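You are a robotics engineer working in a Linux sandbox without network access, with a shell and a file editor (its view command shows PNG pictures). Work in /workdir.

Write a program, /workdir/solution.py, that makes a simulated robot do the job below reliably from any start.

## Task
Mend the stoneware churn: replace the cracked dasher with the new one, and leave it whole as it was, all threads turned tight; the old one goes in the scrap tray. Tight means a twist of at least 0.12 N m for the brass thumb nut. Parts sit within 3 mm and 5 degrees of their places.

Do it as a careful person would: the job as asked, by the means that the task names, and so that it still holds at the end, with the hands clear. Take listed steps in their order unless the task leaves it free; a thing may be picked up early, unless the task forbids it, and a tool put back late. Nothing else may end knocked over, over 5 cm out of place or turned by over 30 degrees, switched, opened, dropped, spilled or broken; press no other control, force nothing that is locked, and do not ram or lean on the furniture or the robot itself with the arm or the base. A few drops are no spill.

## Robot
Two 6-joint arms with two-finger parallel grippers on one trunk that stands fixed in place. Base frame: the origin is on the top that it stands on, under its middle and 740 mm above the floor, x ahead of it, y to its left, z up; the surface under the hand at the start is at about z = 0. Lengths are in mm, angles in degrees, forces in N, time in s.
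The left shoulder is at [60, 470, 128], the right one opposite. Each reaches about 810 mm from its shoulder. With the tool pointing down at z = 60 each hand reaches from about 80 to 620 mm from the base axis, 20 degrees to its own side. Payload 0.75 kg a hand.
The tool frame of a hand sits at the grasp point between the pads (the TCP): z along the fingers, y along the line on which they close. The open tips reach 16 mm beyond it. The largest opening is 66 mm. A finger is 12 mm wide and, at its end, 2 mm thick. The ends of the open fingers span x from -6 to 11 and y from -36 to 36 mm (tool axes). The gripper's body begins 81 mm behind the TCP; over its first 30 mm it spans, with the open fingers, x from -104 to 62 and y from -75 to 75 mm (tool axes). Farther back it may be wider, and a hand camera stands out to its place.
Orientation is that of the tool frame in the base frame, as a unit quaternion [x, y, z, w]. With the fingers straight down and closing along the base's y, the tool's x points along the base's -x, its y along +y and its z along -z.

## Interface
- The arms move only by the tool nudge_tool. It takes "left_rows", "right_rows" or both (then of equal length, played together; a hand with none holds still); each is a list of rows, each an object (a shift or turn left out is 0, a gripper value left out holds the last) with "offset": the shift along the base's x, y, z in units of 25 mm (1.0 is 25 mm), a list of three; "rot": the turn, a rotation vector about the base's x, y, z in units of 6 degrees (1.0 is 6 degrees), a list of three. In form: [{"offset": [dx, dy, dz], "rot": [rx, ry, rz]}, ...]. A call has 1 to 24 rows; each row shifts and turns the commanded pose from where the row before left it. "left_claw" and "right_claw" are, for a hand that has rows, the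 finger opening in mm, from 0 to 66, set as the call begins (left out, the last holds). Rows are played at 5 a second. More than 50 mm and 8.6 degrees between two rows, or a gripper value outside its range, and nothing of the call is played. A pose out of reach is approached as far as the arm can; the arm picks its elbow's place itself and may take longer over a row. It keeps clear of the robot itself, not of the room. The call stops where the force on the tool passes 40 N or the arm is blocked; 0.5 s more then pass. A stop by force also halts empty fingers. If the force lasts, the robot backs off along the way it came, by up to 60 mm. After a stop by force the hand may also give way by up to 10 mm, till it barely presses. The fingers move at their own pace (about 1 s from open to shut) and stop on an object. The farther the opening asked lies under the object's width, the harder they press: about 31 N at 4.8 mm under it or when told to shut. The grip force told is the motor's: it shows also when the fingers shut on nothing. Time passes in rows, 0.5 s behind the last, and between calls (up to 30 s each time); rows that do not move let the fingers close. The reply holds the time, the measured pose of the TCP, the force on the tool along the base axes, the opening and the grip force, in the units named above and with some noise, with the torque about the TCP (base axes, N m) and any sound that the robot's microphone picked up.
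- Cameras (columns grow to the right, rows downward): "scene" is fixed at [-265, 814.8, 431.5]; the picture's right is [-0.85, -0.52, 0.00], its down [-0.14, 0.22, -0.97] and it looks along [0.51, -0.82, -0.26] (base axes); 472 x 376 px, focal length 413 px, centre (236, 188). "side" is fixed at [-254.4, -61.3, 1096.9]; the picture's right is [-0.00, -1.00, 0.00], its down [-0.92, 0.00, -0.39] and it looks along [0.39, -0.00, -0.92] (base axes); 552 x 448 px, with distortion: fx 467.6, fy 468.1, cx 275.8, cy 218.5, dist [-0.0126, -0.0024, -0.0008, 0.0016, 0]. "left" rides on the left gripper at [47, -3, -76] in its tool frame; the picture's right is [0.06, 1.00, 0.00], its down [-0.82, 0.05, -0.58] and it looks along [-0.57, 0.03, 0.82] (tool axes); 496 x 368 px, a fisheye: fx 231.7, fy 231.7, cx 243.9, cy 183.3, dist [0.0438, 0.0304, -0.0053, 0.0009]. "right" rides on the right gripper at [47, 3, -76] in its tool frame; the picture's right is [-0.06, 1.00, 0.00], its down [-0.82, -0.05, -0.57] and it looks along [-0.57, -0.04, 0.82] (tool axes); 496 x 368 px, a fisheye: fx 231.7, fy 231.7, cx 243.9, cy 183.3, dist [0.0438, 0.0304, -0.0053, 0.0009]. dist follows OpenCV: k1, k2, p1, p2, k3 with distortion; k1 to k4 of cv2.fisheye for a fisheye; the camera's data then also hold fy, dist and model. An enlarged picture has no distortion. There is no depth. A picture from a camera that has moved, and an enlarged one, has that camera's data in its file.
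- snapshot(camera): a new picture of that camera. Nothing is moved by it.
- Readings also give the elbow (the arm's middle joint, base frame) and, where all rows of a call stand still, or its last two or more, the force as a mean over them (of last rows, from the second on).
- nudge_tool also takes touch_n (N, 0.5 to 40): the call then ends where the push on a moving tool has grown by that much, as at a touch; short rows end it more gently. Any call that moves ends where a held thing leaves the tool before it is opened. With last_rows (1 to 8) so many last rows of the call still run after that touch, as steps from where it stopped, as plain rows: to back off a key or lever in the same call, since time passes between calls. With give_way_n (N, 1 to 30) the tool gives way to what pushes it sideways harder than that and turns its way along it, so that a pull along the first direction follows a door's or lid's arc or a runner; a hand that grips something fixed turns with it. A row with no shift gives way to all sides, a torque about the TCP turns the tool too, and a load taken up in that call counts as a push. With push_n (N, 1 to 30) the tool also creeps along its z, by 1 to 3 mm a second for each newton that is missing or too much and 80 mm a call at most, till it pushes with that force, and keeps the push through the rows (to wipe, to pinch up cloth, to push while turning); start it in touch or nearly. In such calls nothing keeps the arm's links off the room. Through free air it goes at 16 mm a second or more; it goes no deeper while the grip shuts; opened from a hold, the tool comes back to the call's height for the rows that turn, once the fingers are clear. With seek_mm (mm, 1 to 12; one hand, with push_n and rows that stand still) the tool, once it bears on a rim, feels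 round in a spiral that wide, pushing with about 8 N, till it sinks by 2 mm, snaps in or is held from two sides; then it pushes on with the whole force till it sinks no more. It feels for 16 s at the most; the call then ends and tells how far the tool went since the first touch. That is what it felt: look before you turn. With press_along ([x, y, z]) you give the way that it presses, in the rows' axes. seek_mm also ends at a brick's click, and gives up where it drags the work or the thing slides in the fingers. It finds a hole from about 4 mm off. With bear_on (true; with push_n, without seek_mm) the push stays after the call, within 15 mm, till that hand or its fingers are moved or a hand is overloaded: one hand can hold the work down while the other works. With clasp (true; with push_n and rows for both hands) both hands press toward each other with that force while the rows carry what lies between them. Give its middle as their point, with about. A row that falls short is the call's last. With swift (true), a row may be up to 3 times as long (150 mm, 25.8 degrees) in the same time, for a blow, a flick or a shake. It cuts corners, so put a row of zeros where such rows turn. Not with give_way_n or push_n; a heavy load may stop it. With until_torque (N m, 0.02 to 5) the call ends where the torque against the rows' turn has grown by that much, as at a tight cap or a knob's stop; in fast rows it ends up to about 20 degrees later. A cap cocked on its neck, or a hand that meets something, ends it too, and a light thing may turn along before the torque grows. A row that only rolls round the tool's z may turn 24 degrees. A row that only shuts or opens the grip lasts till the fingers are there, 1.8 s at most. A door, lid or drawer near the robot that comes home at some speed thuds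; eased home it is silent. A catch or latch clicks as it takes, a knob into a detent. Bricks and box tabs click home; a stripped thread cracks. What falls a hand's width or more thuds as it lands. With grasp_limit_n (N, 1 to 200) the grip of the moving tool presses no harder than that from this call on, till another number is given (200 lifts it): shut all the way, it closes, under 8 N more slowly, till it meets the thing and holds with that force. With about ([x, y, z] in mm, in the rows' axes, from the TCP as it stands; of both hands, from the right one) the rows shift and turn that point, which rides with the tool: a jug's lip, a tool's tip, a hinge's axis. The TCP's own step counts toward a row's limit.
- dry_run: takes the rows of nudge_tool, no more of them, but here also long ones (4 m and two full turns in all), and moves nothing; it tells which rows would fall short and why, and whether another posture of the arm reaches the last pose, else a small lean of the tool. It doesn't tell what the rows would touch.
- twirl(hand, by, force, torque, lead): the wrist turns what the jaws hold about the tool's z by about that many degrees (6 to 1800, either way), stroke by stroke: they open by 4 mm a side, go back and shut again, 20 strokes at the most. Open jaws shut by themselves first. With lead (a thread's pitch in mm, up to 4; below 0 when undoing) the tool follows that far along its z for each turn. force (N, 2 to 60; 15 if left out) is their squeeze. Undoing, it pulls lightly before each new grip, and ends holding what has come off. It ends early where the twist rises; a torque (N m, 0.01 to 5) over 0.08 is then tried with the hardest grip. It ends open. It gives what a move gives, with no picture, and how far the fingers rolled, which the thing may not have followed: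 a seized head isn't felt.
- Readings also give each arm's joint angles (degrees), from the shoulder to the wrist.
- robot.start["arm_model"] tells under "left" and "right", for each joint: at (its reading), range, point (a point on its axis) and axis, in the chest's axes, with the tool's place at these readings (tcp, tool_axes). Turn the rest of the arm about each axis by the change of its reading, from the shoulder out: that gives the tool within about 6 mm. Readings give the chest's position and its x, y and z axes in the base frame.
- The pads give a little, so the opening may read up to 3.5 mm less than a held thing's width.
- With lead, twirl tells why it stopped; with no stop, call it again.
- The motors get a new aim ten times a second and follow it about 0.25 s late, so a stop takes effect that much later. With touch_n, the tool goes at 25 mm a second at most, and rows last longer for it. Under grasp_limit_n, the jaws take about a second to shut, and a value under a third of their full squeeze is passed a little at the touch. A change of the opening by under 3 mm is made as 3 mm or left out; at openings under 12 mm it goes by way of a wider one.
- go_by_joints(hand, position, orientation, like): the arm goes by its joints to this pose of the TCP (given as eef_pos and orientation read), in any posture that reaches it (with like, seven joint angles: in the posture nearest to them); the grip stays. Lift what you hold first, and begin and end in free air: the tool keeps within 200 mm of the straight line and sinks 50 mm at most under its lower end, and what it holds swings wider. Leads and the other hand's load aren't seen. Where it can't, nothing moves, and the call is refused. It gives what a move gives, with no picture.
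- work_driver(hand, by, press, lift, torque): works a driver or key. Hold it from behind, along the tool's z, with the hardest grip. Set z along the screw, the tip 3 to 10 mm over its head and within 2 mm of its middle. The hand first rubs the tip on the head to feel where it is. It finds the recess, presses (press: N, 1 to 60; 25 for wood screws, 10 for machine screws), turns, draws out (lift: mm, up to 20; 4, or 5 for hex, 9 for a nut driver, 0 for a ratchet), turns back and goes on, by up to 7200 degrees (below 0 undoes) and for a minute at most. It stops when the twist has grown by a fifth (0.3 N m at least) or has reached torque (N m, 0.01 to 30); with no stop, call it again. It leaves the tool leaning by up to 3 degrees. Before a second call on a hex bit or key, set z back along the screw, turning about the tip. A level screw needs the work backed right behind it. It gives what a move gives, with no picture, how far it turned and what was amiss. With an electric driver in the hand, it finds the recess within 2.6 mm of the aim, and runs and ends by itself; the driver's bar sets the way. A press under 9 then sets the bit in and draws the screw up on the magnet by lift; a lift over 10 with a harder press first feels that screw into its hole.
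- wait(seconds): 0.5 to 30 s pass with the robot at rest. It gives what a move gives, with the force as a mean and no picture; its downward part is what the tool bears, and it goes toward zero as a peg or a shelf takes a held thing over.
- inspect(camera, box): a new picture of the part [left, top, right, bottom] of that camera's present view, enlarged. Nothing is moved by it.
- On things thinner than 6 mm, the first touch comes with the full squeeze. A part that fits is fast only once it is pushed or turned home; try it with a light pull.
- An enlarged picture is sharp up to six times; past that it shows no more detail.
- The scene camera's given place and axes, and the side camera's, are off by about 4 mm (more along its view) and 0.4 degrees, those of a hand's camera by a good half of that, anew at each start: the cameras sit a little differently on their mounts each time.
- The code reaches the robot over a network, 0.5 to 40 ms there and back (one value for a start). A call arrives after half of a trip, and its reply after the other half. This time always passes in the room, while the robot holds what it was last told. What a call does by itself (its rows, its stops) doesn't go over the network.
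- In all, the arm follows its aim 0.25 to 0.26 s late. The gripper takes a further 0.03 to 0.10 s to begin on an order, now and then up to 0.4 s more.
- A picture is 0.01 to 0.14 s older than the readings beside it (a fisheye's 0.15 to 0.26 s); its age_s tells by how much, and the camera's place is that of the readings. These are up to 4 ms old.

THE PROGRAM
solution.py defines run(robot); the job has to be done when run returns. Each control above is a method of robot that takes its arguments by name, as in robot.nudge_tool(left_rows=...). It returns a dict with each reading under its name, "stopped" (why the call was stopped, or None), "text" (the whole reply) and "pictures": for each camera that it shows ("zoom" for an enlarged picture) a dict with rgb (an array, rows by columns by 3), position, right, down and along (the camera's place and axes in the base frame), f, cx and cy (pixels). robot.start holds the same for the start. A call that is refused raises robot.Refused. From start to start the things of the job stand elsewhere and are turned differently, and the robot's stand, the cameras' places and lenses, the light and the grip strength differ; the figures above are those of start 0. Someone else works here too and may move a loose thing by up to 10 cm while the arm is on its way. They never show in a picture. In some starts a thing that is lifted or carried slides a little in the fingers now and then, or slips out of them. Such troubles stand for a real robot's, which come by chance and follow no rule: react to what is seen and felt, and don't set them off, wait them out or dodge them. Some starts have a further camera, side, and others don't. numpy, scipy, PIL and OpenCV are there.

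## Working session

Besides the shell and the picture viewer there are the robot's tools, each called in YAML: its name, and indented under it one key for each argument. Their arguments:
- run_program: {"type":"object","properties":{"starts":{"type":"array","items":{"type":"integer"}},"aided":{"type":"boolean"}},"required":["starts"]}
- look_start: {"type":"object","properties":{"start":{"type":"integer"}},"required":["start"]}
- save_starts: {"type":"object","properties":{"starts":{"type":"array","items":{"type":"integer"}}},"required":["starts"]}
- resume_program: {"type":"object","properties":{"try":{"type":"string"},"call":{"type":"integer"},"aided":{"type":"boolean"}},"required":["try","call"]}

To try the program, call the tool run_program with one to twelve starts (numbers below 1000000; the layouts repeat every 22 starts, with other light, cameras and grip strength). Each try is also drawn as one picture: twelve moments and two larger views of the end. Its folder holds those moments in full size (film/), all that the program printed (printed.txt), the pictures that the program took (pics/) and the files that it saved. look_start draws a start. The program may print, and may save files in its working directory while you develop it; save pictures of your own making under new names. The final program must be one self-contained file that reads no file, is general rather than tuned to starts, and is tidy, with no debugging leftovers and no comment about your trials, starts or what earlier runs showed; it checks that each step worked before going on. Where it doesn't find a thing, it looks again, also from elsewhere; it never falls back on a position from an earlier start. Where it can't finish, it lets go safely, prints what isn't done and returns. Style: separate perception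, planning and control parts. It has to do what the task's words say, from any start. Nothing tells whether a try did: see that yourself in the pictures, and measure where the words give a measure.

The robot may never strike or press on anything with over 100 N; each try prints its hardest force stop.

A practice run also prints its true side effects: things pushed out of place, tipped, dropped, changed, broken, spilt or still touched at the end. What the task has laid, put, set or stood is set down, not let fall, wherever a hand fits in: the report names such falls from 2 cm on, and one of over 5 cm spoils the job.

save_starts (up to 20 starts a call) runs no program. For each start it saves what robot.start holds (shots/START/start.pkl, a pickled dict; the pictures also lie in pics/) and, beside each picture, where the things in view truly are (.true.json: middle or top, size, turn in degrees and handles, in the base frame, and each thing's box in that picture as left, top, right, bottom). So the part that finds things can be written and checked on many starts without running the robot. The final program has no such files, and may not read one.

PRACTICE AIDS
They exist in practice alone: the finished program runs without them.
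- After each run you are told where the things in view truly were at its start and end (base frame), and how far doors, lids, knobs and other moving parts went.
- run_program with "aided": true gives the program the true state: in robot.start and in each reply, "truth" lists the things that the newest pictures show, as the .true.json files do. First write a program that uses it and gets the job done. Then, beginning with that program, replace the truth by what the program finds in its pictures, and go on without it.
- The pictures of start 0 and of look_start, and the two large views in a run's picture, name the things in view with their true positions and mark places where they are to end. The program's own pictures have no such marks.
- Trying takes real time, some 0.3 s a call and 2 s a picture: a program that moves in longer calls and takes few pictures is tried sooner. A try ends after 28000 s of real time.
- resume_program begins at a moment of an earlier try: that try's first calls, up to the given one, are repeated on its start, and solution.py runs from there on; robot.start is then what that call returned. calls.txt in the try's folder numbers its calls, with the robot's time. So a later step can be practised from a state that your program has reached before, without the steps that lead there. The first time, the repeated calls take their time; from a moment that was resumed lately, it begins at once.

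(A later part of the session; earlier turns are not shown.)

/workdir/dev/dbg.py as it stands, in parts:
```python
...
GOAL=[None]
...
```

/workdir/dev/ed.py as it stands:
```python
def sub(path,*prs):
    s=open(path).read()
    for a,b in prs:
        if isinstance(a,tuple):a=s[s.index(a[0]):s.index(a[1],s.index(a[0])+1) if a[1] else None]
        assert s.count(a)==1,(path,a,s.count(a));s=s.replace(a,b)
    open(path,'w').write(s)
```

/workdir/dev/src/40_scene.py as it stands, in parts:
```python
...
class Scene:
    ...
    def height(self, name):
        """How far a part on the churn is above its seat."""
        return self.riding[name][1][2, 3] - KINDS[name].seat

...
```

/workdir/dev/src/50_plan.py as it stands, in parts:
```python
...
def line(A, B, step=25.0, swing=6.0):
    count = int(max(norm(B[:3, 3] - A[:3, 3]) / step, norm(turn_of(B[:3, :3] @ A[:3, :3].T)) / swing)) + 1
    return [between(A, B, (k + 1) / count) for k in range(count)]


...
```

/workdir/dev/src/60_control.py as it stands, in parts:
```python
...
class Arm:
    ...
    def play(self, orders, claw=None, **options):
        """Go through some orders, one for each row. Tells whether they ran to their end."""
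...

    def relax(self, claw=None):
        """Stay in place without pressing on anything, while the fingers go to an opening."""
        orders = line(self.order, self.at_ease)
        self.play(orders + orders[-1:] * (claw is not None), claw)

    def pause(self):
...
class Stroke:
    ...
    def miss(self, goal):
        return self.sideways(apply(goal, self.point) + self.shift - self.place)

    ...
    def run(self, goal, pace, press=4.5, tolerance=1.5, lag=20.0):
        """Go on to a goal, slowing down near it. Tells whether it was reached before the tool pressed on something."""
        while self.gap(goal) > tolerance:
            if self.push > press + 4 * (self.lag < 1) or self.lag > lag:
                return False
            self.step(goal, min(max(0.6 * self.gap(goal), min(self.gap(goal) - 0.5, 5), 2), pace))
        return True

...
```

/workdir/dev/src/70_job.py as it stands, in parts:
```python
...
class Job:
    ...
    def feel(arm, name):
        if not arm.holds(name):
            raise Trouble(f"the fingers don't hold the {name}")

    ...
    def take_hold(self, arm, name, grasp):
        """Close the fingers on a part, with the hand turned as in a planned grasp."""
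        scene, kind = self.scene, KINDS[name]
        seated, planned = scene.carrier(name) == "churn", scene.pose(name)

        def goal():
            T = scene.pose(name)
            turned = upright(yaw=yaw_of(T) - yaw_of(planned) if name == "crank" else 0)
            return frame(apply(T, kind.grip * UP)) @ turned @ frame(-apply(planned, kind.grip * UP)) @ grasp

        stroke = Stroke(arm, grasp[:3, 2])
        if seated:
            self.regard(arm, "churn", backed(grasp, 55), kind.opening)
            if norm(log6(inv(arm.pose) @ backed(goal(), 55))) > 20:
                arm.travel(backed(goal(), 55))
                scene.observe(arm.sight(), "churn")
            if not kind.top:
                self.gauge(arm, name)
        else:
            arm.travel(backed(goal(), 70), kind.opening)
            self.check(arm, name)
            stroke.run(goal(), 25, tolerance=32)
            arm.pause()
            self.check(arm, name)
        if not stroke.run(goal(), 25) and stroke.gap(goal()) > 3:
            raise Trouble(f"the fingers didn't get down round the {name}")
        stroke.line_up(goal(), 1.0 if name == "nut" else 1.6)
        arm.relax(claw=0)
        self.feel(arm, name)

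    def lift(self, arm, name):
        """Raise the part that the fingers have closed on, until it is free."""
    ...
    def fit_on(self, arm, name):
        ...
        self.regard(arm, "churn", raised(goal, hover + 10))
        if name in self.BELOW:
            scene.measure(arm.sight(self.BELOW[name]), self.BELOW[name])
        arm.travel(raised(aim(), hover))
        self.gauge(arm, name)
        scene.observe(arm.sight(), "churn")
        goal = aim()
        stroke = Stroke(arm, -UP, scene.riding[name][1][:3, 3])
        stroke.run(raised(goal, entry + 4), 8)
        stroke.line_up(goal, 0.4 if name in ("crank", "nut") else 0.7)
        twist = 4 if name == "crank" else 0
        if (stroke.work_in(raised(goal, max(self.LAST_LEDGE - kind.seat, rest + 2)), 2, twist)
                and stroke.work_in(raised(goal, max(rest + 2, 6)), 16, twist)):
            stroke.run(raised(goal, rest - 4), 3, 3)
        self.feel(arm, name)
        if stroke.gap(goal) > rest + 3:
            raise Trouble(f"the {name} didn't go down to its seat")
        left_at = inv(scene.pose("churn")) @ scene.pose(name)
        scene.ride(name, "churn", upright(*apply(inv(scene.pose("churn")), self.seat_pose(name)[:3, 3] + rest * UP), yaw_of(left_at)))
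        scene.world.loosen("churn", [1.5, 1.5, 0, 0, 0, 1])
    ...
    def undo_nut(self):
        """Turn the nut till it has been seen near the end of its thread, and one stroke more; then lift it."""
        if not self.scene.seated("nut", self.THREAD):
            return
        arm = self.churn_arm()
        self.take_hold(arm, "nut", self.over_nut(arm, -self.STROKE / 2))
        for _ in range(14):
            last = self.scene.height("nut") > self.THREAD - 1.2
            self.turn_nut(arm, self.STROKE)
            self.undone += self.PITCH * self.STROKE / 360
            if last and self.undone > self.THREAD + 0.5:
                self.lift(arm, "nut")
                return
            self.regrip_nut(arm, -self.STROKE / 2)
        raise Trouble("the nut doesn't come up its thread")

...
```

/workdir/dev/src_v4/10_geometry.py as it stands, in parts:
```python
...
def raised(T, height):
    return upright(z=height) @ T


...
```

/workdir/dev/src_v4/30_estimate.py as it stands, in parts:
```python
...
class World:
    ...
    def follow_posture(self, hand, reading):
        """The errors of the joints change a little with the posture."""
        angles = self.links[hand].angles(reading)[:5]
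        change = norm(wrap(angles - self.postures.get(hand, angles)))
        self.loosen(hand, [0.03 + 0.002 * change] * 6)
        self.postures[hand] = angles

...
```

```bash
cd /workdir/dev; cat src/50_plan.py; cat dbg.py tape.py x_trials.py
```

```text
# ============================================================================
# Planning
# ============================================================================

FLIP = np.diag([1.0, -1.0, -1.0])


def hand_axes(heading, lean=0.0):
    """The axes of a tool with its camera towards the heading, leaning its back that way by the given angle."""
    return turn((0, 0, heading)) @ turn((0, lean, 0)) @ FLIP


def polar(link, T):
    """A tool pose as seen from the shoulder: bearing, radius, height, the roll and two leans."""
    span = T[:3, 3] - link.shoulder
    swing = bearing(span)
    angles = Rotation.from_matrix(turn((0, 0, -swing - 180)) @ T[:3, :3] @ FLIP).as_euler("ZYX", degrees=True)
    return np.r_[swing, norm(span[:2]), T[2, 3], angles]


def from_polar(link, p):
    axes = turn((0, 0, p[0] + 180)) @ Rotation.from_euler("ZYX", p[3:], degrees=True).as_matrix() @ FLIP
    return frame(np.r_[link.shoulder[:2] + ring(p[1], 1, p[0])[0], p[2]], axes)


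def between(A, B, share):
    return frame(A[:3, 3] + share * (B[:3, 3] - A[:3, 3]), turn(share * turn_of(B[:3, :3] @ A[:3, :3].T)) @ A[:3, :3])


def line(A, B, step=25.0, swing=6.0):
    count = int(max(norm(B[:3, 3] - A[:3, 3]) / step, norm(turn_of(B[:3, :3] @ A[:3, :3].T)) / swing)) + 1
    return [between(A, B, (k + 1) / count) for k in range(count)]


def arc(link, A, B, step=30.0, swing=7.0):
    """Poses from A to B that swing round the shoulder and keep the wrist within its range."""
    a, b = polar(link, A), polar(link, B)
    d = b - a
    length = norm([np.radians(d[0]) * max(a[1], b[1]), d[1], d[2]])
    count = int(max(length / step, (abs(d[0] + d[3]) + norm(d[4:])) / swing)) + 1
    return [from_polar(link, a + d * (k + 1) / count) for k in range(count)]


def backed(T, distance):
    """A tool pose drawn back along the fingers."""
    return T @ frame((0, 0, -distance))


def hand_points(opening):
    """Points on the body of the hand, and on its fingers."""
    palm = [(x, y, z) for x in np.linspace(-104, 66, 8) for y in np.linspace(-75, 75, 7) for z in (-78, -160)
            if abs(y) < 60 or -60 < x < 45]
    wrist = np.vstack([at_height(ring(45, 8), z) for z in (-200, -245)])
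    depths = np.arange(-44, 17, 5)
    blades = [(x * np.interp(z, (-45, 16), (24, 6)), side * (opening / 2 + np.interp(z, (-45, -20, 16), (45, 18, 3))), z)
              for x, side, z in product((-1, 1), (-1, 1), depths)]
    return np.vstack([palm, wrist, [(70, -20, -66), (70, 20, -66)]]), np.array(blades)


class Planner:
    """Chooses hands, grasps, places, viewpoints and routes."""
    LEANS = (0, 10, 20, 30)
    CLEAR = 20.0   # of everything, on the way across

    def __init__(self, scene):
        self.scene, self.links = scene, scene.world.links

    def inward(self, hand, T):
        """The heading from a place to the shoulder."""
        return bearing(self.links[hand].shoulder - T[:3, 3])

    def nearest_hand(self, T):
        return min(HANDS, key=lambda hand: norm((self.links[hand].shoulder - T[:3, 3])[:2]))

    def station(self, hand, swing=5.0, radius=270.0, lean=0.0, height=330.0):
        """A pose above all things, swung towards the middle by an angle."""
        link = self.links[hand]
        return from_polar(link, [-swing * np.sign(link.shoulder[1]), radius, height, 0, lean, 0])

    def overlook(self, hand, T, shift=0.0):
        """A pose above all things, from which the surroundings of a place show clear of the fingers."""
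        link = self.links[hand]
        swing, distance = polar(link, T)[:2]
        radius = np.clip(distance - 30, 220, 430)
        lean = np.clip((distance - radius - 30) / 8, -10, 25)
        return from_polar(link, [swing + np.degrees(shift / radius), radius, 310, 0, lean, 0])

    def obstacles(self, without=()):
        scene = self.scene
        return sum((KINDS[name].shape.placed(scene.pose(name)) for name in scene.names()
                    if scene.carrier(name) not in HANDS and not {name, scene.carrier(name)} & set(without)), ROBOT.solids)

    def clearance(self, hand, poses, opening):
        """How near the hand, with what it holds, comes to anything at these poses."""
        points, held = np.vstack(hand_points(opening)), self.scene.held(hand)
        if held:
            points = np.vstack([points, apply(self.scene.riding[held][1], KINDS[held].shape.edges[::3, :3])])
        solids = self.obstacles()
        return min(depth_outside(apply(T, points), solids).min() for T in poses)

    def judge(self, hand, name, place, support):
        """A function that tells how awkward a tool pose is for taking or leaving a part at a place."""
        kind, link = KINDS[name], self.links[hand]
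        body, blades = hand_points(kind.opening)
        things, others = self.obstacles([name]), self.obstacles([name, support])
        lift = max(ROD_TOP + 14 - place[2, 3], 0) if support == "churn" else 50

        def room(points, solids):
            return depth_outside(points, solids).min()

        def cost(T):
            strain = max(link.strain(T), link.strain(raised(T, lift)))
            if strain == np.inf:
                return strain
            back, tips = apply(T, body), apply(T, blades)
            free = min(room(back, things), room(tips, others), back[:, 2].min())
            close = min(room(tips, things), tips[:, 2].min())
            return strain + 10 / free + (close < 0.5) if free > 6 and close > -2.5 else np.inf
        return cost

    def grasps(self, hand, name, place, support, lean):
        """The workable grasps of a part at a place, leaning so far from its axis, each with its cost, the best first."""
        tilt, towards = tilt_of(place), bearing(place[:3, 2])
        if tilt > 10:
            options = [(0.3, hand_axes(towards, tilt - lean)), (0, hand_axes(towards + 180, lean - tilt))]
        elif name == "crank":
            options = [(extra, hand_axes(yaw_of(place) + turned, lean)) for extra, turned in ((0, 180), (0.6, 160), (0.6, 200), (1.2, 0))]
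        else:
            options = [(0, hand_axes(self.inward(hand, place) + turned, lean)) for turned in range(-120, 121, 20)]
        cost = self.judge(hand, name, place, support)
        poses = [(extra, KINDS[name].grasp(place, axes)) for extra, axes in options]
        return ranked((cost(T) + extra + lean / 15, T) for extra, T in poses)

    def placings(self, hand, name, offset, place, support):
        """The workable tool poses that bring a held part to a place, each with its cost, the best first.

        On the churn, a part that is put on as it was saves turning the crank afterwards.
        """
        extras = dict.fromkeys(range(0, 360, 15), 0)
        if support == "churn":
            extras = {"lid": {0: 0}, "crank": {0: 0, 180: 0.8},
                      "new dasher": {yaw: 0.7 * bool(yaw % 180) for yaw in extras}}.get(name, extras)
        cost = self.judge(hand, name, place, support)
        poses = [(extra, place @ upright(yaw=yaw) @ inv(offset)) for yaw, extra in extras.items()]
        return ranked((cost(T) + extra, T) for extra, T in poses)

    def transfer(self, name, source, target, hands=HANDS):
        """The best way to carry a part between two places, each a pose and a support: cost, hand and grasp."""
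        options = []
        for hand in hands:
            for lean in self.LEANS:
                if min(options, default=[np.inf], key=first)[0] < lean / 15:
                    break
                for cost, T in self.grasps(hand, name, *source, lean)[:None if name in ("lid", "crank") else 1]:
                    options += [(cost + more, hand, T) for more, _ in
                                self.placings(hand, name, inv(T) @ source[0], *target)[:1]]
        return min(options, default=None, key=first)

    def free_spots(self, name, margin):
        """Places on the bare table with room for a part, and that room."""
        room = np.minimum(self.scene.room, self.scene.free_room([name]))[::4, ::4] - KINDS[name].radius
        return GRID[::4, ::4][room > margin], room[room > margin]

    def parking(self, name, hand):
        """Where to keep a part for a while: handy, but out of the way. Room is left for larger parts to come."""
        taken = []
        larger = [other for other in ("lid", "crank") if name in ("nut", "crank") and self.scene.carrier(other) == "churn"]
        for part in [other for other in larger if other != name] + [name]:
            spots, room = self.free_spots(part, 10)
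            for spot, radius in taken:
                room = np.minimum(room, norm(spots - spot) - radius - KINDS[part].radius)
            own, other = (norm(spots - self.links[h].shoulder[:2]) for h in sorted(HANDS, key=lambda h: h != hand))
            costs = (np.abs(own - 300) + np.maximum(680 - other, 0) + 0.5 * np.maximum(150 - spots[:, 0], 0)
                     + 4 * np.maximum(65 - room, 0) + 0.4 * norm(spots - self.scene.pose("churn")[:2, 3]))
            for k in costs.argsort()[:60]:
                place = upright(*spots[k], 0, self.inward(hand, upright(*spots[k])) + 180)
                if room[k] > 10 and any(cost < 1.2 for cost, _ in self.grasps(hand, part, place, None, 0)):
                    taken.append((spots[k], KINDS[part].radius))
                    break
            else:
                raise Trouble(f"there is no room on the table for the {part}")
        return place

    def delivery(self, name, target):
        """The best way to bring a part, wherever it is, to a place: cost, hand and grasp; or None."""
        hand = self.scene.carrier(name)
        if hand not in HANDS:
            return self.transfer(name, (self.scene.pose(name), hand), target)
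        return next(((cost, hand, None) for cost, _ in self.placings(hand, name, self.scene.riding[name][1], *target)), None)

    def relay(self, name, target):
        """A place on the table from which a part can go on to its target: cost, hand, grasp and that place; or None."""
        spots, room = self.free_spots(name, 12)
        farther = np.max([norm(spots - link.shoulder[:2]) for link in self.links.values()], 0)
        options = []
        for k in (farther + 3 * np.maximum(35 - room, 0) + np.maximum(160 - norm(spots), 0)).argsort()[:12]:
            stop = (upright(*spots[k]), None)
            there, on = self.delivery(name, stop), self.transfer(name, stop, target, [self.nearest_hand(target[0])])
            if there and on:
                options.append((there[0] + on[0] + 15 / room[k], *there[1:], stop))
        return min(options, default=None, key=first)

    def next_leg(self, name, target):
        """The hand, the grasp and the place for the next leg of a part's way."""
        way = self.delivery(name, target)
        if way is None or way[0] > 2.5:
            relay = self.relay(name, target)
            if relay and (way is None or relay[0] + 0.5 < way[0]):
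                return relay[1:]
        if way is None:
            raise Trouble(f"no hand can bring the {name} to its place")
        return way[1], way[2], target

    def viewpoint(self, sight, name, base):
        """Near a pose of the hand, the one from which a thing shows best."""
        hand, options = sight.hand, []
        for roll, back, side, up in product((0, -45, 45, -90, 90), (0, 50, 110), (0, -170, 170), (0, 40)):
            T = base @ upright(yaw=roll)
            ahead = unit(T[:3, 0] * (1, 1, 0))
            shift = back * ahead + side * np.cross(UP, ahead) + up * UP
            options.append((norm(shift) / 700 + abs(roll) / 600, frame(shift) @ T))
        best = (0, base)
        for cost, T in ranked(options):
            if cost - 0.75 >= best[0]:
                break
            if self.links[hand].strain(T) < np.inf and self.clearance(hand, [T], sight.opening) > self.CLEAR / 2:
                seen = self.scene.showing(sight._replace(reading=self.scene.world.reading_at(hand, T)), name)[1]
                best = min(best, (cost - min(seen, 0.75) + 0.3 * (seen < 0.45), T), key=first)
        return best[1]

    def route(self, hand, start, goal, opening):
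        """Poses from start to goal that keep clear of everything, as low and short as can be."""
        link = self.links[hand]

        def lifted(T, height, radius):
            p = polar(link, T)
            p[1:3] = min(p[1], radius), max(p[2], height)
            while p[1] > 250 and link.stretch(from_polar(link, p)) > 0.97:
                p[1] -= 10
            return from_polar(link, p)

        ends = min(self.CLEAR, self.clearance(hand, [start, goal], opening) - 3)
        reach = max(0.98, link.stretch(start), link.stretch(goal)) + 0.003
        top, best = max(start[2, 3], goal[2, 3]), (-np.inf, None)
        for rise, radius in product((None, 0, 20, 45, 80, 130, 200, 280), (999, 330, 250)):
            stops = [start, goal] if rise is None else [start, lifted(start, top + rise, radius), lifted(goal, top + rise, radius), goal]
            legs = [arc(link, A, B) for A, B in pairs(stops)]
            poses = [T for leg, (A, B) in zip(legs, pairs(stops)) if norm(log6(inv(A) @ B)) > 1 for T in leg] or [goal]
            if max(map(link.stretch, poses)) > reach:
                continue
            middle = len(legs) // 2
            across = self.clearance(hand, [stops[middle]] + legs[middle], opening)
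            room = self.clearance(hand, poses, opening)
            if room >= ends and across >= self.CLEAR:
                return poses
            best = max(best, (min(room, ends) + 0.01 * across, poses), key=first)
        if best[0] < min(3, ends - 3):
            raise Trouble("there is no clear way for the hand")
        return best[1]


def first(option):
    return option[0]


def ranked(options):
    return sorted((option for option in options if option[0] < np.inf), key=first)
# ---- development logging ----
import pickle,traceback,functools,sys,time
WALL=open('wall.txt','w')
np.set_printoptions(precision=1,suppress=True,linewidth=250)
LOG=open('log.txt','w');DEPTH=[0];TRUTH={}
TN={'churn':'stoneware churn','tray':'scrap tray','new dasher':'new dasher','old dasher':'cracked dasher','lid':'wooden churn lid','crank':'red churn crank','nut':'brass thumb nut','leaflet':'leaflet'}
def log(*a): print(TAPE.n,'%.1f %.1f'%(time.time()%1e5,time.process_time()),a[0],file=WALL,flush=True);print('%4d'%TAPE.n,' '*DEPTH[0],*a,file=LOG,flush=True)
def fm(x):
    if isinstance(x,np.ndarray) and x.shape==(4,4):return '<%s|%.0f t%.1f>'%(x[:3,3],yaw_of(x),min(tilt_of(x),180-tilt_of(x)))
    if isinstance(x,Arm):return x.hand
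    if callable(x):return getattr(x,'__name__','step')
    if isinstance(x,Sight):return 'sight'
    if isinstance(x,(list,tuple)):return '('+','.join(fm(y) for y in x[:4])+')'
    if isinstance(x,float):return '%.2f'%x
    return str(x)
def tru(name):
    t=TRUTH.get(TN.get(name))
    return '' if not t else 'TRUE(%d) %s z%s yaw %s tilt %s'%(t['n'],t['centre'][:2],t['foot_top_z'],t['yaw'],t['tilt'])
def traced(cls,name):
    f=getattr(cls,name)
    @functools.wraps(f)
    def g(s,*a,**k):
        log('>',name,*[fm(x) for x in a]);DEPTH[0]+=1
        try:r=f(s,*a,**k)
        except Exception as e:
            DEPTH[0]-=1;log('!',name,repr(e));raise
        DEPTH[0]-=1
        if r is not None:log('<',name,fm(r))
        return r
    setattr(cls,name,g)
for n in list(vars(Job)):
    if not n.startswith('_') and callable(vars(Job)[n]) and not isinstance(vars(Job)[n],staticmethod) and n not in('use','churn_arm','spot','check','gauge','gauge_held','seat_pose','over_nut','arrived','rest','placing','target','feel','turn_nut'):traced(Job,n)
_note=Arm.note
def note(s,reply):
    _note(s,reply)
    for t in reply.get('truth') or []:
        if 'centre' in t:TRUTH[t['name']]={**t,'n':TAPE.n}
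Arm.note=note
_play=Arm.play
def play(s,rows,claw=None,**o):
    r=_play(s,rows,claw,**o);fr=sys._getframe(1);chain=[]
    while fr and len(chain)<3:
        if fr.f_code.co_name not in('follow','move','g'):chain.append(fr.f_code.co_name)
        fr=fr.f_back
    MSG[:]=['.',s.hand[0],chain[0],fm(s.pose),'F',np.round(s.force).astype(int),'Tz %.2f'%s.torque[2],'op %.1f'%s.opening,s.reply['stopped'] or '']
    if chain[0]!='step' or not r:log(*MSG)
    return r
MSG=[]
Arm.play=play
_step=Stroke.step
def step(st,goal,length,lean=.7):
    if lean==.7:GOAL[0]=goal
    _step(st,goal,length,lean);log('.',MSG[1],'s%.1f'%length,MSG[3],MSG[5],'gap %.1f %s lag %.1f push %.0f'%(st.gap(goal),st.miss(GOAL[0])[:2],st.lag,st.push),'' if lean==.7 else 'aim %s'%(GOAL[0]-goal)[:2,3])
GOAL=[None]
Stroke.step=step
def draw(view,items,blockers=(),sc=2):
    im=cv2.resize(view.rgb,None,fx=sc,fy=sc,interpolation=cv2.INTER_CUBIC)
    for shape,T in items:
        P,tg,w,_=view.visible(shape,T,blockers)
        if not len(P):continue
        uv,n=view.project(T,P,tg);off,st=view.edges_near(uv,n,2)
        for q,o,s in zip(uv,off,st):
            cv2.circle(im,tuple(np.round(((q+.5)*sc-.5)*8).astype(int)),12,(0,255,255) if abs(o)<1 and s>5 else (255,0,255),-1,cv2.LINE_AA,3)
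    return im
FITS=[]
_fit=View.fit
def fit(s,*a,**k):
    r=_fit(s,*a,**k);FITS.append(r);return r
View.fit=fit
def watched(name):
    f=getattr(Scene,name)
    def g(s,sight,thing,*a):
        del FITS[:];old=s.pose(thing) if thing in s.names() else None
        r=f(s,sight,thing,*a);b=FITS[-1] if name=='observe' else max(FITS,key=lambda x:x.match,default=Fit(0,0,0,0))
        known=thing in s.names()
        log('#',name,thing,r,'m %.2f s %.2f'%(b.match,b.seen),fm(s.pose(thing)) if known else '','d %s'%log6(inv(old)@s.pose(thing)) if old is not None else '','off '+fm(s.riding[thing][1]) if name=='measure' else '',tru(thing))
        if known and os.environ.get('DRAW'):
            im=draw(sight.view,[(s.shape(thing),s.relative(sight,thing))],s.blockers(sight,thing));cv2.putText(im,'%d %s %s %.2f'%(TAPE.n,name,thing,b.match),(5,28),0,1,(255,255,0),2)
            cv2.imwrite('f%04d_%s_%s.jpg'%(TAPE.n,name,thing.replace(' ','')),im[:,:,::-1])
        return r
    setattr(Scene,name,g)
for n in('observe','measure','find','find_on_churn'):watched(n)
_run0=run
def run(robot):
    try:_run0(robot)
    except Exception:
        log(traceback.format_exc());print(traceback.format_exc().strip().split('\n')[-1][-200:])
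# ---- record / replay ----
import os,pickle,json
def _pack(r):
    r=dict(r)
    if r.get('pictures'): r['pictures']={k:{**p,'rgb':cv2.imencode('.png',np.ascontiguousarray(p['rgb']))[1]} for k,p in r['pictures'].items()}
    return r
def _unpack(r):
    r=dict(r)
    if r.get('pictures'): r['pictures']={k:{**p,'rgb':cv2.imdecode(p['rgb'],1)} for k,p in r['pictures'].items()}
    return r
def read_tape(path):
    out=[]
    with open(path,'rb') as f:
        while True:
            try: out.append(pickle.load(f))
            except EOFError: return out
class TapeEnd(BaseException): pass
class Tape:
    def __init__(s,robot,src=None,upto=None):
        s.robot=robot;s.old=[];s.n=0
        s.Refused=getattr(robot,'Refused',KeyError)
        if robot is not None and os.path.exists('/workdir/dev/resume.txt') and robot.start.get('t',1)>0.5:
            src,upto=open('/workdir/dev/resume.txt').read().split();upto=int(upto)
        if src: s.old=read_tape(f'/workdir/runs/{src}/tape.pkl')[:None if upto is None else upto+1]
        s.f=open('tape.pkl','wb') if robot is not None else None
        s.start=_unpack(s.old[0][2]) if s.old else robot.start
        s.save('start',{},s.start)
    def save(s,name,kw,r):
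        if s.f: pickle.dump((name,kw,_pack(r)),s.f);s.f.flush()
    def __getattr__(s,name):
        def call(**kw):
            s.n+=1
            if s.n<len(s.old):
                assert s.old[s.n][0]==name,(s.n,name,s.old[s.n][0])
                r=_unpack(s.old[s.n][2])
            elif s.robot is None: raise TapeEnd()
            else:
                try:r=getattr(s.robot,name)(**kw)
                except s.Refused as e:
                    s.save(name,kw,{'refused':str(e)});log('REFUSED',name,str(e)[:200]);raise
            s.save(name,kw,r)
            if 'refused' in r:raise s.Refused(r['refused'])
            return r
        return call
_run=run
def run(robot):
    global TAPE
    TAPE=Tape(robot)
    _run(TAPE)
# ---- experiment: repeated insertions with made-up errors ----
_fit_on=Job.fit_on;DONE=set()
def trials(self,arm,name):
    scene, kind = self.scene, KINDS[name]
    entry, hover = kind.entry - kind.seat, ROD_TOP + 14 - kind.seat
    rest = self.rest(name)
    goal0 = self.placing(arm, name, self.seat_pose(name), "churn")
    turned = upright(yaw=yaw_of(inv(self.seat_pose(name)) @ goal0 @ scene.riding[name][1]))
    def aim():
        offset = scene.riding[name][1]
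        return nearest_turn(self.seat_pose(name) @ turned, goal0 @ offset, kind.period) @ inv(offset)
    r={'new dasher':1.0,'lid':2.5,'crank':1.0,'nut':1.4}[name]
    for k,e in enumerate(ring(r,5 if name!='lid' else 2,10)):
        if k%3==0:
            self.regard(arm, "churn", raised(goal0, hover + 10))
            if name in self.BELOW:scene.measure(arm.sight(self.BELOW[name]), self.BELOW[name])
        arm.travel(raised(aim(), hover))
        before=scene.riding[name][1];self.gauge(arm, name)
        log('X slip',log6(inv(before)@scene.riding[name][1]))
        scene.observe(arm.sight(), "churn")
        goal=frame((*e,0))@aim()
        if name=='crank':goal=goal@upright(yaw=(2,-2,0)[k%3])
        stroke = Stroke(arm, -UP, scene.riding[name][1][:3, 3])
        stroke.run(raised(goal, entry + 4), 5)
        stroke.line_up(goal, 0.4 if name in ("crank", "nut") else 0.7)
        n0=TAPE.n
        ok=stroke.work_in(raised(goal, max(entry - {'lid':31}.get(name,19), rest + 2)), 3, 4 if name == "crank" else 0)
        log('X trial',name,e,ok,'calls',n0,TAPE.n,TAPE.n-n0,'gap %.1f'%(stroke.gap(goal)-rest))
        arm.relax();up=Stroke(arm,UP)
        up.run(raised(goal,hover),5,10,12)
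def fit_on(self,arm,name):
    if name not in DONE:
        DONE.add(name);trials(self,arm,name)
    return _fit_on(self,arm,name)
Job.fit_on=fit_on
```

```bash
cd /workdir/dev; cat mock.py t_obs2.py build.py; cat /workdir/tools/l.py; ls /workdir /workdir/runs 2>/dev/null | tail -50
```

```text
# mock.py layouts... : runs the job's logic on a crude arm with blind (always right) vision
import sys,pickle,time,traceback
import core
from core import *
from lay import tr
from t_fric import tape
from tape_lib import _unpack
np.set_printoptions(precision=1,suppress=True,linewidth=200)
START=_unpack(tape('012_start0')[0][2])
TN={'churn':'stoneware churn','tray':'scrap tray','new dasher':'new dasher','leaflet':'leaflet'}
class Mock:
    class Refused(Exception):pass
    def __init__(s):
        s.start=START;s.L={h:Linkage(START,h) for h in HANDS};s.t=0;s.n=0;s.pics=0
        s.q={h:frame(START[h+'_eef_pos'],Rotation.from_quat(START[h+'_orientation']).as_matrix()) for h in HANDS};s.C=dict(s.q);s.op={h:66. for h in HANDS};s.nut=0.;s.tz=0;s.fz=0
    def reply(s,stopped=None):
        s.n+=1;r={'stopped':stopped,'t':s.t,'text':''}
        for h in HANDS:r.update({h+'_eef_pos':s.q[h][:3,3].tolist(),h+'_orientation':Rotation.from_matrix(s.q[h][:3,:3]).as_quat().tolist(),h+'_opening':s.op[h],h+'_force':[0,0,s.fz],h+'_wrist_torque':[0,0,s.tz],h+'_joint angles':[0]*7})
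        return r
    def settle(s,h):
        L=s.L[h];m,w=L.slack(s.C[h]);e=wrap(L.angles(s.C[h])-L.angles(s.q[h]));s.q[h]=L.bent(s.C[h],-np.clip(e,m-w,m+w))
    def go_by_joints(s,hand,position,orientation,like):
        s.C[hand]=frame(position,Rotation.from_quat(orientation).as_matrix());s.settle(hand);s.t+=1;return s.reply()
    def nudge_tool(s,**k):
        h='left' if 'left_rows' in k else 'right';rows=k[h+'_rows'];assert 1<=len(rows)<=24;sc=JOB.scene;s.t+=.5;stopped=None;s.fz=0
        if h+'_claw' in k:
            c=k[h+'_claw'];s.op[h]=c;s.tz=0
            if c<1:
                for n in sc.names():
                    if KINDS[n].width and norm(apply(sc.pose(n),KINDS[n].grip*UP)-apply(s.q[h],KINDS[n].depth*UP))<5:s.op[h]=KINDS[n].width-.7
        for r in rows:
            o,w=25*np.array(r['offset']),6*np.array(r['rot']);assert norm(o)<=50 and (norm(w)<=8.6 or norm(w)<=24 and norm(np.cross(w,s.C[h][:3,2]))<.1),(o,w)
            a=polar(s.L[h],s.q[h])[3];s.C[h]=frame(s.C[h][:3,3]+o,turn(w)@s.C[h][:3,:3]);s.settle(h);s.t+=.2
            assert s.L[h].strain(s.q[h])<np.inf or abs(polar(s.L[h],s.q[h])[3])>150 or print('  strain',polar(s.L[h],s.q[h])) is None
            if abs(s.op[h]-25.3)<.1 and sc.carrier('nut')=='churn':
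                s.nut=min(s.nut+(polar(s.L[h],s.q[h])[3]-a)/360,6);s.tz=max(0,-s.nut*360*.02)
                if s.tz>k.get('until_torque',9):stopped='torque';s.C[h]=s.q[h];break
        n=sc.held(h)
        if n:
            P=s.q[h]@sc.riding[n][1];near=norm((P-sc.pose('churn'))[:2,3])<20
            floor=KINDS[n].seat+6*(n=='nut') if near else 4*(norm((P-sc.pose('tray'))[:2,3])<50)
            if P[2,3]<floor:s.q[h]=raised(s.q[h],floor-P[2,3]);s.fz=5+3*(floor-P[2,3])
        return s.reply(stopped)
def sight(s,name=None):
    s.robot.pics+=1;return Sight(s.hand,s.reading,s.opening,s.lens)
Arm.sight=sight
for n in('observe','measure','find'):setattr(Scene,n,lambda *a,**k:True)
def survey(job):
    global JOB;JOB=job;sc=job.scene;t=tr(I);old=pickle.load(open(f'scenes/{I}.pkl','rb'))[0];sc.room,sc.table=old.room,old.table
    for n,k in TN.items():sc.stand(n,upright(*t[k]['centre'][:2],0,t[k]['yaw']) if k in t else old.pose(n),1)
    for n in('old dasher','lid','crank','nut'):sc.ride(n,'churn',upright(z=KINDS[n].seat))
    for h,a in job.arms.items():a.travel(job.planner.station(h),claw=66)
Job.survey=survey
_th=Job.take_hold
def th(s,arm,name,g):
    p=polar(arm.link,g);OUT.append('%s:%s r%d/%d/%d'%(name.replace(' dasher',''),arm.hand[0],p[1],p[3],round(p[4])));return _th(s,arm,name,g)
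Job.take_hold=th
if __name__=='__main__':
  for I in map(int,sys.argv[1:]):
    m=Mock();t0=time.time();OUT=[]
    try:run(m)
    except Exception:print(traceback.format_exc()[-700:])
    print(I,'sim %.0fs calls %d pics %d cpu %.0fs'%(m.t,m.n,m.pics,time.time()-t0),*OUT,flush=True)
# every observe of a run again with the present code, from the recorded state before it
import sys;from st import *
np.set_printoptions(precision=1,suppress=True,linewidth=200)
import re,time
for run in sys.argv[1:]:
    t=tape(run);last={};out=[]
    L={int(m[1]):(m[2],float(m[3])) for m in (re.match(r' *(\d+) +# observe ([a-z ]+?) (?:True|False) m (\S+)',l) for l in open(f'/workdir/runs/{run}/log.txt')) if m}
    for n,(name,m0) in L.items():
        if n>=len(t)-1:continue
        sc=after(run,n-1);s=sight(run,n,sc);p=last.get(s.hand);last[s.hand]=sc.world.links[s.hand].angles(s.reading)[:5]
        if n<33 or name not in sc.standing or sc.carrier(name):continue
        sc.loose=set(getattr(sc,'loose',()))-{'old dasher'};sc.world.postures={s.hand:p} if p is not None else {}
        b=sc.relative(s,name);old=after(run,n);old.readings=sc.readings;o=old.relative(s,name) if name in old.standing else b
        sc.world.follow_posture(s.hand,s.reading);sc.world.loosen(name,[.3,.3,0,0,0,.3*bool(KINDS[name].period)])
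        f=sc.world.observe(s,name,sc.shape(name),sc.blockers(s,name));a=sc.relative(s,name);g=KINDS[name].grip*UP
        d=apply(inv(o)@a,g)-g;out.append((f.match-m0,norm(d)))
        if norm(d)>1.5 or abs(f.match-m0)>.06 or not f.good:print(run,n,name,'m %.2f -> %.2f s %.2f'%(m0,f.match,f.seen),f.good,d)
    print(run,len(out),np.round(np.mean(out,0),3).tolist())
import sys,glob
# build.py [extra files...] -> /workdir/solution.py
parts=[open(f).read().strip('\n') for f in sorted(glob.glob('/workdir/dev/src/*.py'))]
parts+=[open(f).read().strip('\n') for f in sys.argv[1:]]
open('/workdir/solution.py','w').write('\n\n\n'.join(parts)+'\n')
open('/workdir/dev/core.py','w').write('\n\n\n'.join(open(f).read().strip('\n') for f in sorted(glob.glob('/workdir/dev/src/*.py')))+'\n')
#!/usr/bin/env python
# l.py RUN from to [filter-regex] : compact log view
import sys,re,glob
run=glob.glob('/workdir/runs/'+sys.argv[1]+'*')[0];a=int(sys.argv[2]) if sys.argv[2:] else 0;b=int(sys.argv[3]) if sys.argv[3:] else 9999;f=sys.argv[4] if sys.argv[4:] else '.'
for l in open(run+'/log.txt'):
    m=re.match(r' *(\d+) ',l)
    if not m or not a<=int(m[1])<=b or not re.search(f,l):continue
    l=re.sub(r' +',' ',l.strip()).replace('[ ','[').replace(' ]',']').replace('-0. ','0 ').replace('. ',' ').replace('.]',']').replace(' True','').replace('.0,',',').replace('.0]',']')
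    if not sys.argv[5:]:l=re.sub(r'TRUE.*','',l)
    print(l[:230])
005_start0
006_start0
006_start15
006_start9
007_start9
008_start9
009_start0
009_start9
010_start0
010_start9
011_start0
012_start0
012_start1
012_start10
012_start2
012_start3
012_start4
012_start5
012_start6
012_start7
012_start8
012_start9
013_start11
013_start12
013_start15
013_start16
013_start17
013_start18
013_start19
013_start20
013_start21
014_start4
015_start4
016_start0
016_start4
017_start0
017_start4
018_start4
019_start2
019_start4
020_start2
020_start4
021_start15
021_start5
022_start31
022_start37
023_start23
023_start26
024_start24
024_start27
```

```bash
cd /workdir/dev; python - <<'E'
from ed import sub
sub('src/60_control.py',
('''    def relax(self, claw=None):
        """Stay in place without pressing on anything, while the fingers go to an opening."""
        orders = line(self.order, self.at_ease)
        self.play(orders + orders[-1:] * (claw is not None), claw)
''','''    def relax(self, claw=None, **options):
        """Stay in place without pressing on anything, while the fingers go to an opening."""
        orders = line(self.order, self.at_ease)
        self.play(orders + orders[-1:] * (claw is not None), claw, **options)

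    def grip(self, light=False):
        self.relax(0, grasp_limit_n=12 if light else 200)
'''))
sub('src/70_job.py',
("        arm.relax(claw=0)\n        self.feel(arm, name)\n\n    def lift","        arm.grip()\n        self.feel(arm, name)\n\n    def lift"),
("""        arm.relax()
        arm.grip(12 if 0.9 < self.scene.height("nut") < self.THREAD - 1.2 or roll > 0 and self.scene.height("nut") > 0.9 else 200)
""","""        arm.grip(light=self.scene.height("nut") > 1.2)
"""),
("""                self.lift(arm, "nut")
""","""                arm.grip()
                self.lift(arm, "nut")
"""))
sub('t_obs2.py',(";sc.world.postures={s.hand:p} if p is not None else {}",""),("sc.world.follow_posture(s.hand,s.reading);",""))
sub('x_trials.py',("stroke.run(raised(goal, entry + 4), 5)","stroke.run(raised(goal, entry + 4), 8)"),
("raised(goal, max(entry - {'lid':31}.get(name,19), rest + 2)), 3,","raised(goal, max(self.LAST_LEDGE - kind.seat, rest + 2)), 2,"))
sub('dbg.py',("st.miss(GOAL[0])[:2],st.lag,st.push),'' if lean==.7 else 'aim %s'%(GOAL[0]-goal)[:2,3])","(st.miss(goal)-st.shift)[:2],st.lag,st.push),'aim %s'%-st.shift[:2] if st.shift.any() else '')"),("    if lean==.7:GOAL[0]=goal\n",""),("GOAL=[None]\n",""))
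E
export OMP_NUM_THREADS=1 OPENBLAS_NUM_THREADS=1; python build.py dbg.py tape.py; (python mock.py 0 1 2 3 4 5 6 7 8 9 10 > /tmp/m1.txt 2>&1 &) ; python mock.py 11 12 13 14 15 16 17 18 19 20 21 > /tmp/m2.txt 2>&1; sleep 20; cat /tmp/m1.txt /tmp/m2.txt | cut -c1-220
```

```text
The churn is mended.
0 sim 445s calls 321 pics 88 cpu 15s nut:l r244/-149/0 crank:l r246/-22/0 lid:l r246/0/0 old:l r246/0/0 old:r r542/-19/0 new:l r492/0/0 lid:l r308/0/0 crank:l r315/-14/0 nut:l r314/-39/0 nut:l r244/149/0
The churn is mended.
1 sim 429s calls 304 pics 84 cpu 21s nut:l r401/-149/0 crank:l r403/-28/0 lid:l r403/0/0 old:r r591/0/30 new:l r607/-19/20 lid:l r307/0/0 crank:l r304/0/0 nut:l r234/59/0 nut:l r401/149/0
  strain [ 85.2 191.1 153.4  -0.1  20.2   0.1]
  strain [ 91.6 186.3 153.3   0.   20.1   0.1]
  strain [ 98.1 181.6 153.3   0.1  20.1   0.1]
  strain [ 98.1 181.6 153.3   0.1  20.1   0.1]
  strain [ 98.1 181.6 153.3   0.1  20.1   0.1]
  strain [ 98.1 185.1 141.7   0.1  20.    0.1]
  strain [ 98.2 188.9 129.8   0.   19.9   0. ]
The churn is mended.
2 sim 431s calls 312 pics 83 cpu 16s nut:l r423/-149/0 crank:l r424/53/0 lid:l r425/0/0 old:r r551/0/20 new:r r204/0/20 lid:l r258/0/0 crank:l r302/14/0 nut:l r302/0/0 nut:l r423/149/0
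  strain [ 84.3 189.5 153.3  -0.1  20.1  -0.1]
  strain [ 84.3 189.5 153.3  -0.1  20.1  -0.1]
  strain [ 84.3 189.5 153.3  -0.1  20.1  -0.1]
  strain [ 84.3 193.  141.8  -0.1  20.1  -0.1]
The churn is mended.
3 sim 433s calls 306 pics 84 cpu 13s nut:l r448/-149/0 crank:l r450/-60/0 lid:l r451/0/0 old:r r543/0/20 new:r r212/0/20 lid:l r286/19/0 crank:l r262/-44/0 nut:l r283/59/0 nut:l r448/149/0
The churn is mended.
4 sim 428s calls 305 pics 86 cpu 9s nut:r r476/-149/0 crank:r r478/-13/0 lid:r r478/0/0 old:r r478/0/0 new:r r222/0/0 lid:r r324/0/0 crank:r r292/-44/0 nut:r r451/-39/0 nut:r r476/149/0
The churn is mended.
5 sim 416s calls 299 pics 83 cpu 11s nut:l r503/-149/0 crank:l r505/-45/0 lid:l r503/0/10 old:r r518/0/10 new:r r298/0/20 lid:l r297/0/10 crank:l r302/-29/0 nut:l r291/0/10 nut:l r503/149/0
The churn is mended.
6 sim 482s calls 349 pics 93 cpu 18s nut:l r295/-149/0 crank:l r296/-62/0 lid:l r297/0/0 old:l r297/0/0 old:r r472/-19/0 new:r r247/0/0 new:l r492/0/0 lid:l r304/-19/0 crank:l r299/0/0 nut:l r256/-39/0 nut:l r295/149/0
The churn is mended.
7 sim 471s calls 349 pics 96 cpu 12s nut:l r385/-149/0 crank:l r387/5/0 lid:l r387/0/0 old:l r387/0/0 old:r r446/0/0 new:r r280/0/0 new:l r505/-19/0 lid:l r304/0/0 crank:l r246/-14/0 nut:l r225/-39/0 nut:l r385/149/0
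The churn is mended.
8 sim 459s calls 335 pics 91 cpu 14s nut:l r426/-149/0 crank:l r428/7/0 lid:l r428/0/0 old:r r561/0/20 new:r r225/0/0 new:l r543/19/0 lid:l r307/0/0 crank:l r304/0/0 nut:l r254/-59/0 nut:l r426/149/0
The churn is mended.
11 sim 476s calls 347 pics 93 cpu 14s nut:l r319/-149/0 crank:l r320/-74/0 lid:l r321/0/0 old:l r321/0/0 old:r r468/0/0 new:r r266/0/0 new:l r488/0/0 lid:l r342/0/0 crank:l r274/0/0 nut:l r252/-39/0 nut:l r319/149/0
  strain [-76.8 523.6 258.5   0.   10.    0.2]
  strain [-76.8 523.6 258.5   0.   10.    0.2]
The churn is mended.
12 sim 435s calls 320 pics 87 cpu 9s nut:r r447/-149/0 crank:r r448/67/0 lid:r r450/0/0 old:l r523/0/10 new:l r311/0/10 lid:r r299/-19/0 crank:r r241/59/0 crank:r r447/142/0 nut:r r288/0/0 nut:r r447/149/0
Traceback (most recent call last):
  File "/workdir/dev/mock.py", line 61, in <module>
    try:run(m)
        ~~~^^^
  File "/workdir/dev/core.py", line 2002, in run
    while steps and job.attempt(*steps[0][1:]):
                    ~~~~~~~~~~~^^^^^^^^^^^^^^^
  File "/workdir/dev/core.py", line 1917, in attempt
    step()
    ~~~~^^
  File "/workdir/dev/mock.py", line 49, in survey
    global JOB;JOB=job;sc=job.scene;t=tr(I);old=pickle.load(open(f'scenes/{I}.pkl','rb'))[0];sc.room,sc.table=old.room,old.table
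                                                            ~~~~^^^^^^^^^^^^^^^^^^^^^^^^
FileNotFoundError: [Errno 2] No such file or directory: 'scenes/13.pkl'

13 sim 0s calls 0 pics 0 cpu 0s
Traceback (most recent call last):
  File "/workdir/dev/mock.py", line 61, in <module>
    try:run(m)
        ~~~^^^
  File "/workdir/dev/core.py", line 2002, in run
    while steps and job.attempt(*steps[0][1:]):
                    ~~~~~~~~~~~^^^^^^^^^^^^^^^
  File "/workdir/dev/core.py", line 1917, in attempt
    step()
    ~~~~^^
  File "/workdir/dev/mock.py", line 49, in survey
    global JOB;JOB=job;sc=job.scene;t=tr(I);old=pickle.load(open(f'scenes/{I}.pkl','rb'))[0];sc.room,sc.table=old.room,old.table
                                                            ~~~~^^^^^^^^^^^^^^^^^^^^^^^^
FileNotFoundError: [Errno 2] No such file or directory: 'scenes/14.pkl'

14 sim 0s calls 0 pics 0 cpu 0s
The churn is mended.
15 sim 455s calls 341 pics 88 cpu 12s nut:r r384/-149/0 crank:r r385/33/0 lid:r r386/0/0 old:r r386/0/10 old:l r440/19/0 new:r r554/0/10 lid:r r246/-19/0 crank:r r268/14/0 nut:r r242/0/0 nut:r r384/149/0
The churn is mended.
16 sim 474s calls 333 pics 91 cpu 18s nut:l r259/-149/0 crank:l r261/13/0 lid:l r261/0/0 old:l r261/0/0 old:r r522/19/0 new:l r526/19/0 lid:l r324/0/0 crank:l r271/0/0 nut:l r334/-19/0 nut:l r259/149/0
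The churn is mended.
17 sim 441s calls 322 pics 90 cpu 11s nut:r r307/-149/0 crank:r r309/15/0 lid:r r309/0/0 old:r r309/0/0 old:l r522/0/0 new:r r497/-19/0 lid:r r299/0/0 crank:r r203/14/0 nut:r r406/-39/0 nut:r r307/149/0
The churn is mended.
18 sim 435s calls 305 pics 84 cpu 11s nut:r r429/-149/0 crank:r r430/45/0 lid:r r431/0/0 old:l r541/0/20 new:l r244/0/20 lid:r r265/0/0 crank:r r230/-14/0 nut:r r371/-99/0 nut:r r429/149/0
The churn is mended.
19 sim 483s calls 365 pics 96 cpu 11s nut:r r325/-149/0 crank:r r327/-10/0 lid:r r327/0/0 old:r r327/0/0 old:l r449/0/0 new:l r427/0/0 new:r r507/-39/0 lid:r r262/0/0 crank:r r262/0/0 nut:r r358/19/0 nut:r r325/149/0
  strain [ 53.1 221.4 124.9   6.   30.2  -0.2]
  strain [ 52.8 211.6 142.5   6.3  30.2  -0.1]
  strain [ 52.8 211.6 142.5   6.3  30.2  -0.1]
  strain [ 52.8 211.6 142.5   6.3  30.2  -0.1]
  strain [ 49.1 216.1 157.5   5.8  28.   -0.1]
The churn is mended.
20 sim 441s calls 307 pics 84 cpu 10s nut:l r399/-149/0 crank:l r401/-32/0 lid:l r401/0/0 old:r r571/0/30 new:l r574/0/10 lid:l r306/0/0 crank:l r312/0/0 nut:l r299/99/0 nut:l r399/149/0
The churn is mended.
21 sim 426s calls 302 pics 86 cpu 17s nut:l r415/-149/0 crank:l r417/1/0 lid:l r417/0/0 old:r r567/0/30 new:r r289/0/30 lid:l r302/0/0 crank:l r271/-14/0 nut:l r248/-59/0 nut:l r415/149/0
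```

```bash
cd /workdir/dev; export OMP_NUM_THREADS=1 OPENBLAS_NUM_THREADS=1; (timeout 500 python t_obs2.py 024_start27 024_start24 > /tmp/o1.txt 2>&1 &); timeout 500 python t_obs2.py 023_start26 022_start31 2>&1 | tail -20; sleep 5; tail -20 /tmp/o1.txt; cat /tmp/m1.txt | tail -4 | cut -c1-200
```

```text
023_start26 149 churn m 0.79 -> 0.85 s 0.84 True [-0.  0.  0.]
023_start26 375 churn m 0.87 -> 0.94 s 0.65 True [ 0.4  0.4 -0.2]
023_start26 464 churn m 0.71 -> 0.91 s 0.51 True [-0.1  0.4 -0.1]
023_start26 587 churn m 0.67 -> 0.79 s 0.77 True [-0.8 -0.2  0.3]
023_start26 629 churn m 0.80 -> 0.86 s 0.80 True [-0.3 -0.2  0. ]
023_start26 632 churn m 0.84 -> 0.90 s 0.83 True [-0.  -0.1  0.1]
023_start26 643 churn m 0.79 -> 0.85 s 0.79 True [-0.1  0.  -0. ]
023_start26 780 churn m 0.83 -> 0.89 s 0.84 True [-0.1 -0.  -0.1]
023_start26 789 churn m 0.75 -> 0.83 s 0.72 True [-0.3 -0.2 -0. ]
023_start26 793 churn m 0.79 -> 0.87 s 0.69 True [-0.1 -0.3 -0.1]
023_start26 797 churn m 0.77 -> 0.84 s 0.67 True [-0.2 -0.1 -0. ]
023_start26 801 churn m 0.77 -> 0.87 s 0.67 True [-0.1 -0.2 -0. ]
023_start26 806 churn m 0.75 -> 0.85 s 0.70 True [-0.2 -0.1  0.1]
023_start26 810 churn m 0.78 -> 0.87 s 0.68 True [-0.2 -0.1  0. ]
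023_start26 816 churn m 0.80 -> 0.90 s 0.61 True [-0.4 -0.1 -0. ]
023_start26 55 [0.027, 0.214]
022_start31 145 churn m 0.75 -> 0.82 s 0.83 True [ 0.5  0.  -0. ]
022_start31 313 nut m 0.73 -> 0.86 s 1.00 True [-0.   0.1 -0. ]
022_start31 52 [0.008, 0.169]
024_start27 710 churn m 0.60 -> 0.79 s 0.86 True [-0.  -0.  -0.2]
024_start27 732 nut m 0.71 -> 0.85 s 1.00 True [-0.2 -0.1 -0.5]
024_start27 870 churn m 0.66 -> 0.81 s 0.65 True [ 0. -0.  0.]
024_start27 880 churn m 0.64 -> 0.83 s 0.63 True [ 0.1  0.1 -0. ]
024_start27 923 churn m 0.70 -> 0.81 s 0.77 True [-0.  0. -0.]
024_start27 938 churn m 0.77 -> 0.84 s 0.80 True [0.2 0.1 0.1]
024_start27 84 [0.031, 0.334]
024_start24 95 nut m 0.58 -> 0.81 s 1.00 True [ 0.  0. -0.]
024_start24 119 crank m 0.97 -> 0.97 s 1.00 True [-0.8 -0.   1.8]
024_start24 177 old dasher m 0.52 -> 0.78 s 0.99 True [-0.   0.  -0.1]
024_start24 368 churn m 0.52 -> 0.88 s 0.65 True [-0.  -0.  -0.1]
024_start24 392 churn m 0.00 -> 0.00 s 0.00 False [-0.  0. -0.]
024_start24 447 churn m 0.00 -> 0.00 s 0.00 False [-0.  0.  0.]
024_start24 479 churn m 0.00 -> 0.00 s 0.00 False [ 0.  0. -0.]
024_start24 570 churn m 0.00 -> 0.00 s 0.00 False [ 0.  0. -0.]
024_start24 656 churn m 0.00 -> 0.00 s 0.00 False [0. 0. 0.]
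024_start24 729 churn m 0.00 -> 0.00 s 0.00 False [-0.  0.  0.]
024_start24 799 churn m 0.00 -> 0.00 s 0.00 False [-0.  0.  0.]
024_start24 860 churn m 0.00 -> 0.00 s 0.00 False [ 0.  0. -0.]
024_start24 51 [0.015, 0.212]
The churn is mended.
9 sim 428s calls 297 pics 84 cpu 8s nut:l r487/-149/0 crank:l r489/-29/0 lid:l r489/0/0 old:r r504/0/10 new:r r331/0/20 lid:l r302/0/0 crank:l r312/0/0 nut:l r303/-59/0 nut:l r487/149/0
The churn is mended.
10 sim 468s calls 343 pics 88 cpu 22s nut:l r413/-149/0 crank:l r414/-80/0 lid:l r415/0/0 old:r r577/0/30 new:r r289/0/0 new:l r543/19/0 lid:l r279/0/0 crank:l r308/0/0 nut:l r253/-79/0 nut:l r413/149
```

run_program:
  starts: [42,49]
  aided: true

```text
start 42: the program ran to its end; ended at 658 s after 499 calls; force stops 0; side effects: none; picture: runs/025_start42/film.png
truly, at the start (base frame, mm): stoneware churn middle [177.0, 88.0, 77.0], turned -106.0 degrees; new dasher middle [148.0, -96.0, 56.0], turned 167.0 degrees; wooden churn lid middle [177.0, 88.0, 114.0], turned -106.0 degrees; red churn crank middle [170.0, 63.0, 149.0], turned -106.0 degrees; brass thumb nut middle [177.0, 88.0, 148.0], turned -106.0 degrees; crock scrap top [203.0, -277.0, 4.0], turned -95.0 degrees; leaflet middle [412.0, -11.0, 133.0], turned -91.0 degrees; scrap tray middle [203.0, -277.0, 18.0], turned -95.0 degrees
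truly, at the end (base frame, mm): stoneware churn middle [180.0, 91.0, 77.0], turned -104.0 degrees; new dasher middle [181.0, 92.0, 86.0], turned -102.0 degrees; wooden churn lid middle [180.0, 92.0, 114.0], turned -108.0 degrees; red churn crank middle [175.0, 66.0, 149.0], turned -104.0 degrees; brass thumb nut middle [180.0, 91.0, 148.0], turned -83.0 degrees; cracked dasher middle [205.0, -270.0, 60.0], turned 154.0 degrees; crock scrap top [203.0, -277.0, 4.0], turned -95.0 degrees; scrap tray middle [203.0, -277.0, 18.0], turned -95.0 degrees
Setback: the crank doesn't show where it should.
Setback: the hand was stopped on its way.
The churn is mended.

start 49: the program ran to its end; ended at 572 s after 441 calls; force stops 0; side effects: none; picture: runs/025_start49/film.png
truly, at the start (base frame, mm): stoneware churn middle [258.0, 7.0, 77.0], turned -112.0 degrees; new dasher middle [59.0, -173.0, 56.0], turned 128.0 degrees; wooden churn lid middle [258.0, 7.0, 114.0], turned -112.0 degrees; red churn crank middle [249.0, -18.0, 149.0], turned -112.0 degrees; brass thumb nut middle [258.0, 7.0, 148.0], turned -112.0 degrees; crock scrap top [274.0, -250.0, 4.0], turned -108.0 degrees; scrap tray middle [274.0, -250.0, 18.0], turned -108.0 degrees; leaflet middle [497.0, 127.0, 133.0], turned -90.0 degrees
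truly, at the end (base frame, mm): stoneware churn middle [251.0, 11.0, 77.0], turned -116.0 degrees; new dasher middle [251.0, 12.0, 86.0], turned 69.0 degrees; wooden churn lid middle [251.0, 11.0, 114.0], turned -116.0 degrees; red churn crank middle [240.0, -12.0, 149.0], turned -114.0 degrees; brass thumb nut middle [251.0, 11.0, 148.0], turned -39.0 degrees; cracked dasher middle [277.0, -251.0, 60.0], turned -138.0 degrees; crock scrap top [274.0, -250.0, 4.0], turned -108.0 degrees; scrap tray middle [274.0, -250.0, 18.0], turned -108.0 degrees; leaflet middle [497.0, 127.0, 133.0], turned -90.0 degrees
The churn is mended.
```

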